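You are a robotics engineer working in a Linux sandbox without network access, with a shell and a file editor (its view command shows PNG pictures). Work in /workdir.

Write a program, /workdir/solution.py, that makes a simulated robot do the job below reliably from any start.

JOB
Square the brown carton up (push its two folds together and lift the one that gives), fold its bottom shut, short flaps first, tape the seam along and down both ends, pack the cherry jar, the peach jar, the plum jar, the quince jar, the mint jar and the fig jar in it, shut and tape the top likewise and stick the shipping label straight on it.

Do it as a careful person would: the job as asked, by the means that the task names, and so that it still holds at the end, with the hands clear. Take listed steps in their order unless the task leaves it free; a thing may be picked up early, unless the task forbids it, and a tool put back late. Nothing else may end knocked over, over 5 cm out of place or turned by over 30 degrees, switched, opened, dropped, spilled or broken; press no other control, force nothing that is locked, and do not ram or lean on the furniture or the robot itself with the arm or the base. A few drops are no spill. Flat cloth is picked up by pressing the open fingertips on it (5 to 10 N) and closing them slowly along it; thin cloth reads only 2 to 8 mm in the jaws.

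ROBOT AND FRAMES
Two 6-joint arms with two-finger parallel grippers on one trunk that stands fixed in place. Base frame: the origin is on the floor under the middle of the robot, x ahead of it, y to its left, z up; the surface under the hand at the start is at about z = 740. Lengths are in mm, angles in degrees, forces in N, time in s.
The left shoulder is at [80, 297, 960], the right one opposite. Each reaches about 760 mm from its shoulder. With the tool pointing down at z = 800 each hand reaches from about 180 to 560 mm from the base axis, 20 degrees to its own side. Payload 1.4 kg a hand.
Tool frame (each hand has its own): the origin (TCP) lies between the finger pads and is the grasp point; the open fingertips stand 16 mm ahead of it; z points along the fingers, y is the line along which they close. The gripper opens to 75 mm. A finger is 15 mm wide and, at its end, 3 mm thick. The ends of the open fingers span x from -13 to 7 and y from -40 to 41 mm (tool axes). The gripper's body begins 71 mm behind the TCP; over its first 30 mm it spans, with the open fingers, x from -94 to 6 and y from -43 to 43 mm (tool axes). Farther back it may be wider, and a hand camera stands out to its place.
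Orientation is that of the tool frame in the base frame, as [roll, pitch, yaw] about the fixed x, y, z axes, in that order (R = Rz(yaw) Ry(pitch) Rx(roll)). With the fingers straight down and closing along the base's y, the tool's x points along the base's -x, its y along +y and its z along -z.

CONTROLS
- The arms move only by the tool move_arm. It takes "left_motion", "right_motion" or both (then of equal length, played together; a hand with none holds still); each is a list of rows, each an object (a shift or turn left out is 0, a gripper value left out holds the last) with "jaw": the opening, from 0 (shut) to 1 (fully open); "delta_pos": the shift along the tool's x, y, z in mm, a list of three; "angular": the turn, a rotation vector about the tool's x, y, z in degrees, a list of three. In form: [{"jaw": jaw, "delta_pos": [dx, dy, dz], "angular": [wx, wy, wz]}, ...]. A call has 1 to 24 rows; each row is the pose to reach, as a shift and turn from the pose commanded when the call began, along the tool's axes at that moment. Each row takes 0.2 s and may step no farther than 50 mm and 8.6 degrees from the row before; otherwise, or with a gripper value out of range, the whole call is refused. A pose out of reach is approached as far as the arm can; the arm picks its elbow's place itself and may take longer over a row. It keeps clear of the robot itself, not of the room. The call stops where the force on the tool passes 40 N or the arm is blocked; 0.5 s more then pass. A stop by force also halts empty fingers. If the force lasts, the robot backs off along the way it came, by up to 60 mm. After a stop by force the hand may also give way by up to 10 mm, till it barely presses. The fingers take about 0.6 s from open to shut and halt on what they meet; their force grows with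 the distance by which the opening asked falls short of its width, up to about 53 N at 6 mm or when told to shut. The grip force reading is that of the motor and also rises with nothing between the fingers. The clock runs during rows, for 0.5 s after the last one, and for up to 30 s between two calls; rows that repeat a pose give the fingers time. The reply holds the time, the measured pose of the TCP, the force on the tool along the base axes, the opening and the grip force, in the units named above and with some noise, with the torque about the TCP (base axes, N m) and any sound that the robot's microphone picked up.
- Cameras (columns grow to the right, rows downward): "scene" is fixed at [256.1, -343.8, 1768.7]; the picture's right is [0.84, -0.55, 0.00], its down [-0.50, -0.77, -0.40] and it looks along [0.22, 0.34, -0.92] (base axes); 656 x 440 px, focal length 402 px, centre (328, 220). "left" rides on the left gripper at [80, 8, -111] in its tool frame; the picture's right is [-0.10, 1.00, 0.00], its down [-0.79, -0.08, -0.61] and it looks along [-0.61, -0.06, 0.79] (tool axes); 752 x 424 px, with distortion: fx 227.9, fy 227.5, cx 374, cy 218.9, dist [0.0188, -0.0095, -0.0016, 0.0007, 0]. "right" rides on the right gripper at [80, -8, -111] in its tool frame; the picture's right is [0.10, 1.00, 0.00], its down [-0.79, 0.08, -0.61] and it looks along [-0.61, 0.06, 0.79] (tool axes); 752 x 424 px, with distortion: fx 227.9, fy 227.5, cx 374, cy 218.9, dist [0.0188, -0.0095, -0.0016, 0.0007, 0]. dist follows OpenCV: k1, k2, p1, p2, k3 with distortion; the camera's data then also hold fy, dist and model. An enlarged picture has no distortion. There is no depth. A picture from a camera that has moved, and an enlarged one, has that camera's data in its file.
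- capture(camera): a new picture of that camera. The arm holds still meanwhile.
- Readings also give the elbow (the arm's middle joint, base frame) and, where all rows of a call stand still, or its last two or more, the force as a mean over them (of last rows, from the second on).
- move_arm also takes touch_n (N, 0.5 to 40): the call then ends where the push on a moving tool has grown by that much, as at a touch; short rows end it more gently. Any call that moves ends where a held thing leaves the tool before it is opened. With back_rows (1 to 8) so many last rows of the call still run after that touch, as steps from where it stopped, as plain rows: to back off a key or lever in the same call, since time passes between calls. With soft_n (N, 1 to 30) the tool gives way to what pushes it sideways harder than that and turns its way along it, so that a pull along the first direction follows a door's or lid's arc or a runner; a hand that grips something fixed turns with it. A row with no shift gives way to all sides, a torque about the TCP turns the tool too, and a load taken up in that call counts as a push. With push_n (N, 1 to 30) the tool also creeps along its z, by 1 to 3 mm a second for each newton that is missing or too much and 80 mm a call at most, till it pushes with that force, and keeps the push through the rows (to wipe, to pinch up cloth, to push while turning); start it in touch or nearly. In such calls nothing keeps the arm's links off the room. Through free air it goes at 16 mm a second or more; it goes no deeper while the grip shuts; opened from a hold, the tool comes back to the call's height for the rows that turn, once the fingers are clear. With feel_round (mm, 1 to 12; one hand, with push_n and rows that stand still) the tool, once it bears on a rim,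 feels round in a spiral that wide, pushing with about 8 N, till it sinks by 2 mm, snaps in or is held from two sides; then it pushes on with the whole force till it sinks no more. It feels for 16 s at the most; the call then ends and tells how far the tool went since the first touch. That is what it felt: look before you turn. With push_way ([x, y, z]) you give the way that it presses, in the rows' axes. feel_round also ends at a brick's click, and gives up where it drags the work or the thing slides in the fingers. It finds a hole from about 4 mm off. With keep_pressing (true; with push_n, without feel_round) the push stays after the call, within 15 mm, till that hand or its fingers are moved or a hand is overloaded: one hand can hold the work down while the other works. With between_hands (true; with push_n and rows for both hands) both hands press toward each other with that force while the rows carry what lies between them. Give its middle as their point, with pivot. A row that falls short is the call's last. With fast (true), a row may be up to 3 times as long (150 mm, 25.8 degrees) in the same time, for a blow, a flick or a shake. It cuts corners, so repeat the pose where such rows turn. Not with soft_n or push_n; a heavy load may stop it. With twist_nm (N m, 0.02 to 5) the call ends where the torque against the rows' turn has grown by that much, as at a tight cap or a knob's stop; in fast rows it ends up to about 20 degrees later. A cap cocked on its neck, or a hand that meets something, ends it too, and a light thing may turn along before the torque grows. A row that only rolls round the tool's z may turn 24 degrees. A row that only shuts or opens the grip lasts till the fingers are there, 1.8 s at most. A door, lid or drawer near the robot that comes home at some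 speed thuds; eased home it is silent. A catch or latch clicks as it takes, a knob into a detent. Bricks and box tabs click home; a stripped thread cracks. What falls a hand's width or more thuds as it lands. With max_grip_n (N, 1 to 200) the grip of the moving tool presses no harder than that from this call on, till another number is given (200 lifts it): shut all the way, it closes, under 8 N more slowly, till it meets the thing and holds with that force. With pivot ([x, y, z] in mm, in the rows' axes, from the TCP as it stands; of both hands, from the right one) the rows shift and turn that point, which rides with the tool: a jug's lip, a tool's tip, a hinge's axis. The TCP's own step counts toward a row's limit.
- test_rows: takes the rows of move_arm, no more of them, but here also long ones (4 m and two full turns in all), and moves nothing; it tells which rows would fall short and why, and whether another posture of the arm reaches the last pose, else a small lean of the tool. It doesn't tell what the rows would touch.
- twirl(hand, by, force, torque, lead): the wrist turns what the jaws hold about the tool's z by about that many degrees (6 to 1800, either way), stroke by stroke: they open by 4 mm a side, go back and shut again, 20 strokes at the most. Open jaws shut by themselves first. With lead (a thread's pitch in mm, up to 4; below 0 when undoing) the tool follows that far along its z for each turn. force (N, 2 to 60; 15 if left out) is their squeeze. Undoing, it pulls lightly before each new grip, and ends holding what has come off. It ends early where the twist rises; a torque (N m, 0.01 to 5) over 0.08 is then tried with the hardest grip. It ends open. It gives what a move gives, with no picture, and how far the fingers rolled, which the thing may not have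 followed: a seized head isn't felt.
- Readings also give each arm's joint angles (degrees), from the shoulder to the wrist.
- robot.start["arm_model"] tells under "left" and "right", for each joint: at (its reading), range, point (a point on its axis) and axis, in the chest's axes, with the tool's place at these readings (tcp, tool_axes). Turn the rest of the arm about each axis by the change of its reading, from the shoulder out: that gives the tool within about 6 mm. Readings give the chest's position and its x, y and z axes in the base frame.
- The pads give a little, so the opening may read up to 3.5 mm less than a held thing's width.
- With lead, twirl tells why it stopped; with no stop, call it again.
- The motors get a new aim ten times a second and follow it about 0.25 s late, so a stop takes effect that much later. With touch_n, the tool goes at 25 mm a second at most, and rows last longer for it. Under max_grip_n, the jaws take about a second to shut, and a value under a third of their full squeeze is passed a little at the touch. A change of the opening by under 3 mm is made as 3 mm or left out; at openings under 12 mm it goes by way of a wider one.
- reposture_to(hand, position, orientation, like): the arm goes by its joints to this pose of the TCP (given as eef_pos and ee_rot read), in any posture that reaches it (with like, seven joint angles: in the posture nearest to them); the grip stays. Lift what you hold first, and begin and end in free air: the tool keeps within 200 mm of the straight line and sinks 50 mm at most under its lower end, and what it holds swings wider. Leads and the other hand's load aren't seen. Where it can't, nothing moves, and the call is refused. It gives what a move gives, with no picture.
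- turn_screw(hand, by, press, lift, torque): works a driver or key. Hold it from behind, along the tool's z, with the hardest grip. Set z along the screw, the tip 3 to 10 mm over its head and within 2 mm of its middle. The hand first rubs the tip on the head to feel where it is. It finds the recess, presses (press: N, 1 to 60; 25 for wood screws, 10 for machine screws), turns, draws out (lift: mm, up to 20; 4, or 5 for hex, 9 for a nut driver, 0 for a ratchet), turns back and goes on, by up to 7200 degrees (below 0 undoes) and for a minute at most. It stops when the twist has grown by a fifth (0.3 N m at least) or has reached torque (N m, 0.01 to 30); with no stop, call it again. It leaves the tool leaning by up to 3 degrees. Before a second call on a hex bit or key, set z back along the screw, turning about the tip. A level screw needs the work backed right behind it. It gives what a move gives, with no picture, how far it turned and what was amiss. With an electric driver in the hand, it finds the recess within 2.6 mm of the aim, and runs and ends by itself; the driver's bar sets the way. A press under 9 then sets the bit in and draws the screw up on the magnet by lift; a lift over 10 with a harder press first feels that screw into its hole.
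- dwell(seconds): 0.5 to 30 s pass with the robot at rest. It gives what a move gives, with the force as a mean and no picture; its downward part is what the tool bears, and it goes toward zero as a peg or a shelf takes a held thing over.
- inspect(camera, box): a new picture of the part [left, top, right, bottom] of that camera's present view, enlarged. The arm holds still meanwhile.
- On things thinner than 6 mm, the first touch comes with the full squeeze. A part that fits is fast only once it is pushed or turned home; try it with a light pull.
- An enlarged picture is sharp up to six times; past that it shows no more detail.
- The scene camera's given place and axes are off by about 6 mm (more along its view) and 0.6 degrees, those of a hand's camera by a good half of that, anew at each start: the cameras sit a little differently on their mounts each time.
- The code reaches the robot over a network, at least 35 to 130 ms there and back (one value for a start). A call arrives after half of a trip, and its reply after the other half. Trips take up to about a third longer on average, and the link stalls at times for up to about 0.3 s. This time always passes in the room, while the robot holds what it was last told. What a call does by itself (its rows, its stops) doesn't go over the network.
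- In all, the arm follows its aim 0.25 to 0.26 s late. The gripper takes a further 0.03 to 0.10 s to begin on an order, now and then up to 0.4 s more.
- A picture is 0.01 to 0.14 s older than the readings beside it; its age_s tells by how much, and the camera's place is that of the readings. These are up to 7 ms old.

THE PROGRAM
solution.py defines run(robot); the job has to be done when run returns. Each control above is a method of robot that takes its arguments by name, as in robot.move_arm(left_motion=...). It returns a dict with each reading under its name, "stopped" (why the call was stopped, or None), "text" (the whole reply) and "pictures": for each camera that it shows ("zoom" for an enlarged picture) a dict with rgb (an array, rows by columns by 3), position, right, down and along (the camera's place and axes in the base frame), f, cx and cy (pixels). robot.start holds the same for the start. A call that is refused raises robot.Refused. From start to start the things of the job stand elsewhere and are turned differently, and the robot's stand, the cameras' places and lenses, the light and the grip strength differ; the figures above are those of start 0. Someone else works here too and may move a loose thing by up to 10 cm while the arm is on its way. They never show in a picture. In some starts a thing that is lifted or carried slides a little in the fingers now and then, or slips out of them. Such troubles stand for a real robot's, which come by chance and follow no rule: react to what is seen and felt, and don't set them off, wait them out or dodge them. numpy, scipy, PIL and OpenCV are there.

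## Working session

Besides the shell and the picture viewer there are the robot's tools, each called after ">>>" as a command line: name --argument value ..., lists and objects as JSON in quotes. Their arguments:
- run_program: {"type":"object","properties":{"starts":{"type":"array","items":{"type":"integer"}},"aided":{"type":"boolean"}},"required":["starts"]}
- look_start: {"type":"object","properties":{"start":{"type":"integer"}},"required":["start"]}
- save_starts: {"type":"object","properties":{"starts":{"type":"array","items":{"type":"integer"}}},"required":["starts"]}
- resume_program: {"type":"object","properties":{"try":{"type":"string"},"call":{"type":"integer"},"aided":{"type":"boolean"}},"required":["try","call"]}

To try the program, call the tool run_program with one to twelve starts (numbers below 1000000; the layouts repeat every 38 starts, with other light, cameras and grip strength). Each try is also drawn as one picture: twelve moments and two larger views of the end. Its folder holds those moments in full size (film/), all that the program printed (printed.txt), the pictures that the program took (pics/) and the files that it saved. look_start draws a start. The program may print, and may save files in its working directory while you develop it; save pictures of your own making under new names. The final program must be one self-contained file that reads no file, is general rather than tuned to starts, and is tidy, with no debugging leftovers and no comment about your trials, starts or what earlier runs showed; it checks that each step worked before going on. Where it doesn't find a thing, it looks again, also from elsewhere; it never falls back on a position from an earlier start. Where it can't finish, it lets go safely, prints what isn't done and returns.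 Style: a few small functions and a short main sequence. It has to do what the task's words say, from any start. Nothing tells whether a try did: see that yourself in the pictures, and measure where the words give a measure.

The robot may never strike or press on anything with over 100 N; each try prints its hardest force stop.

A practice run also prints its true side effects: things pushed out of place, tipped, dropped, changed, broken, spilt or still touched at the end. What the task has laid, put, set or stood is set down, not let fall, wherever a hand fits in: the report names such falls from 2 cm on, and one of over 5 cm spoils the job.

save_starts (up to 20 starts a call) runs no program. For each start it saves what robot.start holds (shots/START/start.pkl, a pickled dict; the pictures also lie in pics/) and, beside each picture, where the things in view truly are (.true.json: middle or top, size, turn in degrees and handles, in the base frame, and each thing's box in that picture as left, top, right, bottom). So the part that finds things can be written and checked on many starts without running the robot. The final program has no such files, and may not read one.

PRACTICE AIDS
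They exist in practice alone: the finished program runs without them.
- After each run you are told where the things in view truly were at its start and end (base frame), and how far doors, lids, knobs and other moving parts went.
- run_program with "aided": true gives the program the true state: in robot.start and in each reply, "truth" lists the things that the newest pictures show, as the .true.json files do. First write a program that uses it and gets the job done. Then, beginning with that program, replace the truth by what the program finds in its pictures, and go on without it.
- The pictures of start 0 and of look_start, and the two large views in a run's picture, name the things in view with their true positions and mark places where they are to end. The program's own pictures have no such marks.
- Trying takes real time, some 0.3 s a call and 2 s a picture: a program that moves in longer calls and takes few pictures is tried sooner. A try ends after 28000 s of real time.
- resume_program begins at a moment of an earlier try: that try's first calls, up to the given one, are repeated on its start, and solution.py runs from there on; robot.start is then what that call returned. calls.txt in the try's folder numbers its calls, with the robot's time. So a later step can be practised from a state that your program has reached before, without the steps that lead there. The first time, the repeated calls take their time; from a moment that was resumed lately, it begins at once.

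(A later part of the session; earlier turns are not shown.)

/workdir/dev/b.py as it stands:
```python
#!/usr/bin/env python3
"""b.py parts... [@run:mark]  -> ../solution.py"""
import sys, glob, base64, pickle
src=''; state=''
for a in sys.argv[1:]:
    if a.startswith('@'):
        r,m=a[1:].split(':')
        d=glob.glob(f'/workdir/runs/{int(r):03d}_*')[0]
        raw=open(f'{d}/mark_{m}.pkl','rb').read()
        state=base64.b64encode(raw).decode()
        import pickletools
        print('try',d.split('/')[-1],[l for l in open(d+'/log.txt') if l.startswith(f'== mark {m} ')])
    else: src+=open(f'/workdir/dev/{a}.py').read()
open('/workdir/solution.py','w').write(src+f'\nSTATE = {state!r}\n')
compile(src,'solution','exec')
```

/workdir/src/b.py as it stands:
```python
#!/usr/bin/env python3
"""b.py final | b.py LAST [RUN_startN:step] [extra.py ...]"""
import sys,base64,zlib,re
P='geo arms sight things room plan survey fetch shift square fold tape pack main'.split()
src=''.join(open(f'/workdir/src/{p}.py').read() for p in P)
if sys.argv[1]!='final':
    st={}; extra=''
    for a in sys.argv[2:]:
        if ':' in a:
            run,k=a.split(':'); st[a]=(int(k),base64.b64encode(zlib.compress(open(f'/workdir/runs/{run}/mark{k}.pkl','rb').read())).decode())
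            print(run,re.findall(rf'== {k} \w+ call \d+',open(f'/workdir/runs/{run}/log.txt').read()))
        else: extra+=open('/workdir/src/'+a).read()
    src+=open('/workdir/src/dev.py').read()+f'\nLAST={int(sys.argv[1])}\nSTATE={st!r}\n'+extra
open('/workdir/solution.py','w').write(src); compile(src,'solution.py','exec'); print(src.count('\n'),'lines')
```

>>> run_program --starts '[7,12,2,36]' --aided true

```text
start 7: the program ran to its end; ended at 479 s after 233 calls; force stops 0; side effects: none; picture: runs/098_start7/film.png
truly, at the start (base frame, mm): brown carton middle [443.0, 69.0, 742.0], turned -88.0 degrees; cherry jar middle [330.0, 224.0, 770.0], turned 34.0 degrees; brown carton inside top [403.0, 68.0, 818.0], turned -88.0 degrees; peach jar middle [481.0, 487.0, 770.0], turned -6.0 degrees; plum jar middle [356.0, 324.0, 770.0], turned 22.0 degrees; quince jar middle [528.0, 405.0, 770.0], turned 143.0 degrees; mint jar middle [319.0, 437.0, 770.0], turned -148.0 degrees; fig jar middle [552.0, 218.0, 770.0], turned 137.0 degrees; shipping label middle [534.0, -477.0, 815.0], turned -74.0 degrees; brown carton front bottom flap middle [359.0, 66.0, 742.0], turned to 0.0 degrees (shut 90.0, open 0.0); brown carton left bottom flap middle [361.0, 101.0, 748.0], turned to 0.0 degrees (shut 90.0, open 0.0); brown carton back bottom flap middle [365.0, -84.0, 751.0], turned to 0.0 degrees (shut 90.0, open 0.0); brown carton left wall middle [441.0, 104.0, 748.0], turned to 2.0 degrees (shut 90.0, open 0.0); brown carton back wall middle [449.0, -80.0, 751.0], turned to 178.0 degrees (shut 90.0, open 0.0); brown carton left top flap middle [521.0, 108.0, 748.0], turned to 0.0 degrees (shut 90.0, open 0.0); brown carton front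 top flap middle [527.0, 73.0, 742.0], turned to 0.0 degrees (shut 90.0, open 0.0)
truly, at the end (base frame, mm): cherry jar middle [483.0, 387.0, 770.0], turned 24.0 degrees; brown carton inside top [403.0, 68.0, 818.0], turned -88.0 degrees; peach jar middle [470.0, 468.0, 770.0], turned 93.0 degrees; plum jar middle [356.0, 324.0, 770.0], turned 22.0 degrees; quince jar middle [364.0, 582.0, 770.0], turned -175.0 degrees; mint jar middle [377.0, 476.0, 770.0], turned -125.0 degrees; fig jar middle [425.0, 547.0, 770.0], turned -11.0 degrees; shipping label middle [534.0, -477.0, 815.0], turned -74.0 degrees; red tape gun middle [382.0, -275.0, 769.0], turned 11.0 degrees; brown carton right bottom flap middle [371.0, -119.0, 744.0], turned to -0.0 degrees (shut 90.0, open 0.0); brown carton left bottom flap middle [361.0, 101.0, 748.0], turned to 0.0 degrees (shut 90.0, open 0.0); brown carton back bottom flap middle [365.0, -84.0, 751.0], turned to 0.0 degrees (shut 90.0, open 0.0); brown carton front bottom flap middle [359.0, 66.0, 742.0], turned to 0.0 degrees (shut 90.0, open 0.0); brown carton left wall middle [441.0, 104.0, 748.0], turned to 2.0 degrees (shut 90.0, open 0.0); brown carton back wall middle [449.0, -80.0, 751.0], turned to 178.0 degrees (shut 90.0, open 0.0); brown carton left top flap middle [521.0, 108.0, 748.0], turned to 0.0 degrees (shut 90.0, open 0.0)
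truly, parts that move: brown carton front bottom flap turns from 90 (shut) to 0 (open) degrees: 0 at the start, 0 to 0 on the way, 0 at the end; brown carton left bottom flap turns from 90 (shut) to 0 (open) degrees: 0 at the start, 0 to 0 on the way, 0 at the end; brown carton back bottom flap turns from 90 (shut) to 0 (open) degrees: 0 at the start, 0 to 0 on the way, 0 at the end; brown carton left wall turns from 90 (shut) to 0 (open) degrees: 2 at the start, 2 to 2 on the way, 2 at the end; brown carton back wall turns from 90 (shut) to 0 (open) degrees: 178 at the start, 178 to 178 on the way, 178 at the end; brown carton left top flap turns from 90 (shut) to 0 (open) degrees: 0 at the start, 0 to 0 on the way, 0 at the end; brown carton front top flap turns from 90 (shut) to 0 (open) degrees: 0 at the start, 0 to 0 on the way, 0 at the end; brown carton right bottom flap turns from 90 (shut) to 0 (open) degrees: -0 at the start, -0 to -0 on the way, -0 at the end

start 12: the program ran to its end; ended at 472 s after 241 calls; force stops 0; side effects: none; picture: runs/098_start12/film.png
truly, at the start (base frame, mm): cherry jar middle [492.0, 340.0, 770.0], turned 35.0 degrees; brown carton inside top [359.0, 161.0, 818.0], turned -117.0 degrees; peach jar middle [247.0, 313.0, 770.0], turned 61.0 degrees; plum jar middle [250.0, 207.0, 770.0], turned -72.0 degrees; quince jar middle [406.0, 483.0, 770.0], turned 177.0 degrees; mint jar middle [540.0, 485.0, 770.0], turned -125.0 degrees; fig jar middle [352.0, 370.0, 770.0], turned 63.0 degrees; shipping label middle [389.0, -437.0, 815.0], turned -109.0 degrees; brown carton back wall middle [327.0, 9.0, 751.0], turned to 178.0 degrees (shut 90.0, open 0.0); brown carton back bottom flap middle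 [252.0, 47.0, 751.0], turned to 0.0 degrees (shut 90.0, open 0.0); brown carton right bottom flap middle [239.0, 14.0, 744.0], turned to -0.0 degrees (shut 90.0, open 0.0); brown carton back top flap middle [401.0, -29.0, 751.0], turned to 0.0 degrees (shut 90.0, open 0.0); brown carton front bottom flap middle [320.0, 181.0, 742.0], turned to 0.0 degrees (shut 90.0, open 0.0); brown carton left bottom flap middle [339.0, 210.0, 748.0], turned to 0.0 degrees (shut 90.0, open 0.0); brown carton left wall middle [410.0, 174.0, 748.0], turned to 2.0 degrees (shut 90.0, open 0.0); brown carton front top flap middle [469.0, 105.0, 742.0], turned to 0.0 degrees (shut 90.0, open 0.0)
truly, at the end (base frame, mm): cherry jar middle [310.0, 443.0, 770.0], turned 123.0 degrees; brown carton inside top [359.0, 161.0, 818.0], turned -117.0 degrees; peach jar middle [472.0, 445.0, 770.0], turned 138.0 degrees; plum jar middle [316.0, 588.0, 770.0], turned 80.0 degrees; quince jar middle [236.0, 396.0, 770.0], turned -70.0 degrees; mint jar middle [391.0, 558.0, 770.0], turned 162.0 degrees; fig jar middle [260.0, 496.0, 770.0], turned -17.0 degrees; shipping label middle [389.0, -437.0, 815.0], turned -109.0 degrees; brown carton left bottom flap middle [339.0, 210.0, 748.0], turned to 0.0 degrees (shut 90.0, open 0.0); brown carton front bottom flap middle [320.0, 181.0, 742.0], turned to 0.0 degrees (shut 90.0, open 0.0); red tape gun middle [428.0, -245.0, 769.0], turned -2.0 degrees; brown carton left wall middle [410.0, 174.0, 748.0], turned to 2.0 degrees (shut 90.0, open 0.0); brown carton back bottom flap middle [252.0, 47.0, 751.0], turned to 0.0 degrees (shut 90.0, open 0.0); brown carton right top flap middle [382.0, -58.0, 744.0], turned to -0.0 degrees (shut 90.0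, open 0.0); label feeder middle [413.0, -445.0, 777.0], turned -109.0 degrees; brown carton right wall middle [311.0, -22.0, 744.0], turned to 2.0 degrees (shut 90.0, open 0.0)
truly, parts that move: brown carton back wall turns from 90 (shut) to 0 (open) degrees: 178 at the start, 178 to 178 on the way, 178 at the end; brown carton back bottom flap turns from 90 (shut) to 0 (open) degrees: 0 at the start, 0 to 0 on the way, 0 at the end; brown carton right bottom flap turns from 90 (shut) to 0 (open) degrees: -0 at the start, -0 to -0 on the way, -0 at the end; brown carton back top flap turns from 90 (shut) to 0 (open) degrees: 0 at the start, 0 to 0 on the way, 0 at the end; brown carton front bottom flap turns from 90 (shut) to 0 (open) degrees: 0 at the start, 0 to 0 on the way, 0 at the end; brown carton left bottom flap turns from 90 (shut) to 0 (open) degrees: 0 at the start, 0 to 0 on the way, 0 at the end; brown carton left wall turns from 90 (shut) to 0 (open) degrees: 2 at the start, 2 to 2 on the way, 2 at the end; brown carton front top flap turns from 90 (shut) to 0 (open) degrees: 0 at the start, 0 to 0 on the way, 0 at the end

start 2: the program ran to its end; ended at 593 s after 304 calls; force stops 0; side effects: none; picture: runs/098_start2/film.png
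truly, at the start (base frame, mm): cherry jar middle [468.0, 228.0, 770.0], turned -154.0 degrees; brown carton inside top [399.0, 29.0, 818.0], turned -101.0 degrees; peach jar middle [668.0, 145.0, 770.0], turned 93.0 degrees; plum jar middle [492.0, 316.0, 770.0], turned -70.0 degrees; quince jar middle [651.0, 233.0, 770.0], turned -153.0 degrees; mint jar middle [663.0, 349.0, 770.0], turned 112.0 degrees; fig jar middle [488.0, 471.0, 770.0], turned 95.0 degrees; shipping label middle [583.0, -451.0, 815.0], turned -117.0 degrees; brown carton back bottom flap middle [328.0, -110.0, 751.0], turned to 0.0 degrees (shut 90.0, open 0.0); brown carton front bottom flap middle [356.0, 37.0, 742.0], turned to 0.0 degrees (shut 90.0, open 0.0); brown carton left bottom flap middle [366.0, 71.0, 748.0], turned to 0.0 degrees (shut 90.0, open 0.0); brown carton back wall middle [411.0, -125.0, 751.0], turned to 178.0 degrees (shut 90.0, open 0.0); brown carton left wall middle [445.0, 57.0, 748.0], turned to 2.0 degrees (shut 90.0, open 0.0); brown carton back top flap middle [493.0, -141.0, 751.0], turned to 0.0 degrees (shut 90.0, open 0.0); brown carton front top flap middle [521.0, 7.0, 742.0], turned to 0.0 degrees (shut 90.0, open 0.0); brown carton left top flap middle [523.0, 42.0, 748.0], turned to 0.0 degrees (shut 90.0, open 0.0)
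truly, at the end (base frame, mm): brown carton middle [438.0, 22.0, 742.0], turned -101.0 degrees; cherry jar middle [396.0, 367.0, 770.0], turned 15.0 degrees; brown carton inside top [399.0, 29.0, 818.0], turned -101.0 degrees; peach jar middle [413.0, 548.0, 770.0], turned 131.0 degrees; plum jar middle [488.0, 340.0, 770.0], turned -63.0 degrees; quince jar middle [457.0, 473.0, 770.0], turned -128.0 degrees; mint jar middle [340.0, 520.0, 770.0], turned -160.0 degrees; fig jar middle [351.0, 315.0, 770.0], turned 54.0 degrees; shipping label middle [583.0, -451.0, 815.0], turned -117.0 degrees; brown carton right bottom flap middle [326.0, -145.0, 744.0], turned to -0.0 degrees (shut 90.0, open 0.0); brown carton back bottom flap middle [328.0, -110.0, 751.0], turned to 0.0 degrees (shut 90.0, open 0.0); brown carton right wall middle [404.0, -160.0, 744.0], turned to 2.0 degrees (shut 90.0, open 0.0); brown carton back wall middle [411.0, -125.0, 751.0], turned to 178.0 degrees (shut 90.0, open 0.0); brown carton left bottom flap middle [366.0, 71.0, 748.0], turned to 0.0 degrees (shut 90.0, open 0.0); brown carton right top flap middle [483.0, -174.0, 744.0], turned to -0.0 degrees (shut 90.0, open 0.0); brown carton front bottom flap middle [356.0, 37.0, 742.0], turned to 0.0 degrees (shut 90.0, open 0.0)
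truly, parts that move: brown carton back bottom flap turns from 90 (shut) to 0 (open) degrees: 0 at the start, 0 to 0 on the way, 0 at the end; brown carton front bottom flap turns from 90 (shut) to 0 (open) degrees: 0 at the start, 0 to 0 on the way, 0 at the end; brown carton left bottom flap turns from 90 (shut) to 0 (open) degrees: 0 at the start, 0 to 0 on the way, 0 at the end; brown carton back wall turns from 90 (shut) to 0 (open) degrees: 178 at the start, 178 to 178 on the way, 178 at the end; brown carton left wall turns from 90 (shut) to 0 (open) degrees: 2 at the start, 2 to 2 on the way, 2 at the end; brown carton back top flap turns from 90 (shut) to 0 (open) degrees: 0 at the start, 0 to 0 on the way, 0 at the end; brown carton front top flap turns from 90 (shut) to 0 (open) degrees: 0 at the start, 0 to 0 on the way, 0 at the end; brown carton left top flap turns from 90 (shut) to 0 (open) degrees: 0 at the start, 0 to 0 on the way, 0 at the end

start 36: the program ran to its end; ended at 464 s after 238 calls; force stops 0; side effects: none; picture: runs/098_start36/film.png
truly, at the start (base frame, mm): cherry jar middle [312.0, 432.0, 770.0], turned -76.0 degrees; brown carton inside top [361.0, 186.0, 818.0], turned -108.0 degrees; peach jar middle [661.0, 442.0, 770.0], turned -49.0 degrees; plum jar middle [404.0, 337.0, 770.0], turned 84.0 degrees; quince jar middle [419.0, 505.0, 770.0], turned 121.0 degrees; mint jar middle [488.0, 421.0, 770.0], turned 19.0 degrees; fig jar middle [568.0, 334.0, 770.0], turned 135.0 degrees; shipping label middle [473.0, -397.0, 815.0], turned -57.0 degrees; brown carton back bottom flap middle [271.0, 58.0, 751.0], turned to 0.0 degrees (shut 90.0, open 0.0); brown carton back wall middle [351.0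, 31.0, 751.0], turned to 178.0 degrees (shut 90.0, open 0.0); brown carton back top flap middle [430.0, 5.0, 751.0], turned to 0.0 degrees (shut 90.0, open 0.0); brown carton left bottom flap middle [333.0, 232.0, 748.0], turned to 0.0 degrees (shut 90.0, open 0.0); brown carton front bottom flap middle [319.0, 200.0, 742.0], turned to 0.0 degrees (shut 90.0, open 0.0); brown carton left wall middle [409.0, 207.0, 748.0], turned to 2.0 degrees (shut 90.0, open 0.0); brown carton front top flap middle [478.0, 147.0, 742.0], turned to 0.0 degrees (shut 90.0, open 0.0); brown carton left top flap middle [485.0, 181.0, 748.0], turned to 0.0 degrees (shut 90.0, open 0.0)
truly, at the end (base frame, mm): brown carton middle [398.0, 171.0, 742.0], turned -108.0 degrees; cherry jar middle [313.0, 482.0, 770.0], turned 39.0 degrees; brown carton inside top [360.0, 183.0, 818.0], turned -108.0 degrees; peach jar middle [331.0, 570.0, 770.0], turned -114.0 degrees; plum jar middle [394.0, 424.0, 770.0], turned 83.0 degrees; quince jar middle [464.0, 511.0, 770.0], turned -172.0 degrees; mint jar middle [481.0, 414.0, 770.0], turned 106.0 degrees; fig jar middle [408.0, 573.0, 770.0], turned 8.0 degrees; shipping label middle [473.0, -397.0, 815.0], turned -57.0 degrees; brown carton left bottom flap middle [333.0, 229.0, 748.0], turned to 0.2 degrees (shut 90.0, open 0.0); brown carton front bottom flap middle [318.0, 197.0, 742.0], turned to 0.1 degrees (shut 90.0, open 0.0); brown carton left wall middle [409.0, 204.0, 748.0], turned to 2.0 degrees (shut 90.0, open 0.0); brown carton back bottom flap middle [271.0, 55.0, 751.0], turned to 0.0 degrees (shut 90.0, open 0.0); red tape gun middle [461.0, -197.0, 769.0], turned 5.0 degrees; brown carton back wall middle [350.0, 29.0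, 751.0], turned to 178.0 degrees (shut 90.0, open 0.0); brown carton left top flap middle [485.0, 179.0, 748.0], turned to 0.0 degrees (shut 90.0, open 0.0)
truly, parts that move: brown carton back bottom flap turns from 90 (shut) to 0 (open) degrees: 0 at the start, 0 to 0 on the way, 0 at the end; brown carton back wall turns from 90 (shut) to 0 (open) degrees: 178 at the start, 178 to 178 on the way, 178 at the end; brown carton back top flap turns from 90 (shut) to 0 (open) degrees: 0 at the start, 0 to 0 on the way, 0 at the end; brown carton left bottom flap turns from 90 (shut) to 0 (open) degrees: 0 at the start, 0 to 0.5 on the way, 0.2 at the end; brown carton front bottom flap turns from 90 (shut) to 0 (open) degrees: 0 at the start, -0.1 to 0.1 on the way, 0.1 at the end; brown carton left wall turns from 90 (shut) to 0 (open) degrees: 2 at the start, 2 to 2 on the way, 2 at the end; brown carton front top flap turns from 90 (shut) to 0 (open) degrees: 0 at the start, 0 to 0 on the way, 0 at the end; brown carton left top flap turns from 90 (shut) to 0 (open) degrees: 0 at the start, 0 to 0 on the way, 0 at the end
```

```bash
cd /workdir/runs; for s in 7 12 2 36; do echo "#### $s"; grep -v "^ c \|^==" 098_start$s/log.txt | cut -c1-170; done
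```

```text
#### 7
 put jar l [538 225 0] -> [405 545 210] w 48.8
 put jar l [317 227 0] -> [345 590 -28] w 48.8
 put jar l [512 413 0] -> [285 545 94] w 48.8
laid
 sought [460 474 -91] True ('peach jar', [475.0, 470.0, 765.0], 179.0, 90)
 put jar l [459 474 -90] -> [450 470 99] w 48.8
laid
 sought [288 455 150] True ('mint jar', [304.0, 449.0, 765.0], 58.0, 90)
 put jar l [288 461 147] -> [360 485 47] w 48.8
laid
 sought [330 608 152] True ('cherry jar', [344.0, 602.0, 765.0], 59.0, 90)
 put jar l [326 609 149] -> [465 395 103] w 49.2
laid
 sought [270 549 168] True ('quince jar', [286.0, 542.0, 765.0], -105.0, 90)
 put jar l [269 553 166] -> [345 590 0] w 48.8
{'cherry': ([483.0, 387.0, 770.0], 0), 'peach': ([470.0, 468.0, 770.0], 0), 'plum': ([356.0, 324.0, 770.0], 0), 'quince': ([364.0, 582.0, 770.0], 0), 'mint': ([377.0, 476
#### 12
 put jar l [534 479 0] -> [390 560 -72] w 48.8
 put jar l [246 208 0] -> [315 575 194] w 49.0
 put jar l [245 314 0] -> [465 440 75] w 48.8
laid
 sought [360 347 -72] True ('fig jar', [362.0, 348.0, 765.0], 18.0, 90)
 put jar l [360 344 -68] -> [285 500 252] w 49.9
 put jar l [286 499 248] -> [255 500 301] w 49.0
laid
 sought [492 311 253] True ('cherry jar', [497.0, 316.0, 765.0], 170.0, 90)
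 put jar l [493 303 258] -> [315 440 134] w 49.0
laid
 sought [285 584 156] True ('plum jar', [287.0, 581.0, 765.0], -115.0, 90)
 put jar l [287 584 153] -> [315 590 -11] w 49.0
laid
 sought [404 459 260] True ('quince jar', [405.0, 460.0, 765.0], -10.0, 90)
 put jar l [406 456 259] -> [240 395 118] w 49.0
{'cherry': ([310.0, 443.0, 770.0], 0), 'peach': ([472.0, 445.0, 770.0], 0), 'plum': ([316.0, 588.0, 770.0], 0), 'quince': ([236.0, 396.0, 770.0], 0), 'mint': ([391.0, 558
#### 2
 put jar l [653 141 0] -> [405 545 40] w 48.6
 put jar l [640 230 0] -> [345 590 113] w 49.0
 put jar l [647 347 0] -> [330 515 89] w 48.6
 put jar l [460 227 0] -> [405 455 20] w 49.0
 put jar l [480 465 0] -> [465 410 -51] w 49.0
 put jar l [483 313 0] -> [330 425 8] w 49.0
laid
 sought [401 431 256] True ('cherry jar', [405.0, 434.0, 765.0], 166.0, 90)
 put jar l [400 428 255] -> [390 365 116] w 49.0
laid
 sought [323 409 252] True ('plum jar', [326.0, 412.0, 765.0], 165.0, 90)
 put jar l [324 406 254] -> [480 335 95] w 49.0
laid
 sought [472 395 -85] True ('fig jar', [479.0, 400.0, 765.0], -168.0, 90)
 put jar l [474 392 -75] -> [465 455 201] w 49.0
 put jar l [480 446 201] -> [465 455 201] w 49.0
 put jar l [467 458 203] -> [345 305 91] w 49.4
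laid
 sought [325 599 152] True ('quince jar', [330.0, 602.0, 765.0], 61.0, 90)
 put jar l [325 606 150] -> [450 470 24] w 48.6
{'cherry': ([396.0, 367.0, 770.0], 0), 'peach': ([413.0, 548.0, 770.0], 0), 'plum': ([488.0, 340.0, 770.0], 0), 'quince': ([457.0, 473.0, 770.0], 0), 'mint': ([340.0, 520
#### 36
 put jar l [560 343 0] -> [390 575 231] w 49.0
 put jar l [647 447 0] -> [315 575 -66] w 48.7
laid
 sought [297 410 -92] True ('cherry jar', [305.0, 407.0, 765.0], 177.0, 90)
 put jar l [293 405 -94] -> [300 485 128] w 49.2
laid
 sought [419 494 -76] True ('quince jar', [432.0, 491.0, 765.0], -165.0, 90)
 put jar l [417 498 -76] -> [285 305 271] w 49.4
 put jar l [278 309 271] -> [435 500 -17] w 49.2
laid
 sought [480 403 -75] True ('mint jar', [493.0, 400.0, 765.0], 13.0, 90)
 put jar l [481 402 -74] -> [465 425 107] w 49.2
laid
 sought [421 323 -54] True ('plum jar', [431.0, 324.0, 765.0], 34.0, 90)
 put jar l [422 325 -57] -> [285 395 -67] w 47.5
 put jar l [279 397 -65] -> [375 425 37] w 48.7
{'cherry': ([313.0, 482.0, 770.0], 0), 'peach': ([331.0, 570.0, 770.0], 0), 'plum': ([394.0, 424.0, 770.0], 0), 'quince': ([464.0, 511.0, 770.0], 0), 'mint': ([481.0, 414
```

```bash
cd /workdir/src; cat w.py; cat l2.sh; ./b.py 13 w.py
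```

```text
TRIES=5
_dt = draw_tape
def draw_tape(cell, F):
    D.r = []; _dt(cell, F); log('   tape', *D.r)
_roll = roll
def roll(cell, F, *stops, push=(0, 0), step=6):
    r = _roll(cell, F, *stops, push=push, step=step)
    a=cell.arm[RIGHT]; G=inv(F)@a.true()@inv(a.grip)
    if any(push) and (len(stops) != 2): D.r.append(f"{at(G,ROLLER).round()}P{(F[:3,:3].T@a.force())@unit((push[0],0,push[1])):.0f}r{cell.heard.count('rip')}")
    return r
_lift = Rig.lift
def _l(self, h, *s):
    _lift(self, h, *s)
    if traceback.extract_stack()[-2].name == 'tape_seam':
        snap(f'q{D.n}', vec(*self.room.carton.state[:2],830), 200); z = [v['centre'][2] for k, v in truth().items() if 'wall' in k]
        if np.ptp(z) > 3 or min(abs(max(z) - 861), abs(max(z) - 787.5)) > 3: log('   BOX HANGS', z)
Rig.lift = _l
#!/bin/bash
# brief: only troubles, shifts with low ease, tape and gun lines
for d in /workdir/runs/$1*; do echo "#### $(basename $d)"; grep -vE "^ put|^ at .*ease (1[0-9]|[7-9])|likelier.* -[0-9]+$|^ c \[|\] s[0-9]+ est|heard: snap|${2:-^$}" $d/log.txt | sed -E 's/^== ([0-9]+) [a-z_]+ call ([0-9]+).*/=\1@\2/; s/ out of reach, approached as far as the arm can//; s/(bbf|fbf|lbf|rbf|rtf|ftf|btf|ltf):(-?0|90|1|-1)( |$)//g' | awk '/^=/{printf "%s ",$0; next} /^TROUBLE/{n++} n>2 && !/^TROUBLE|^FAILED/{if(!k)next} {print}' | cut -c1-${3:-200}; done
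2213 lines
```

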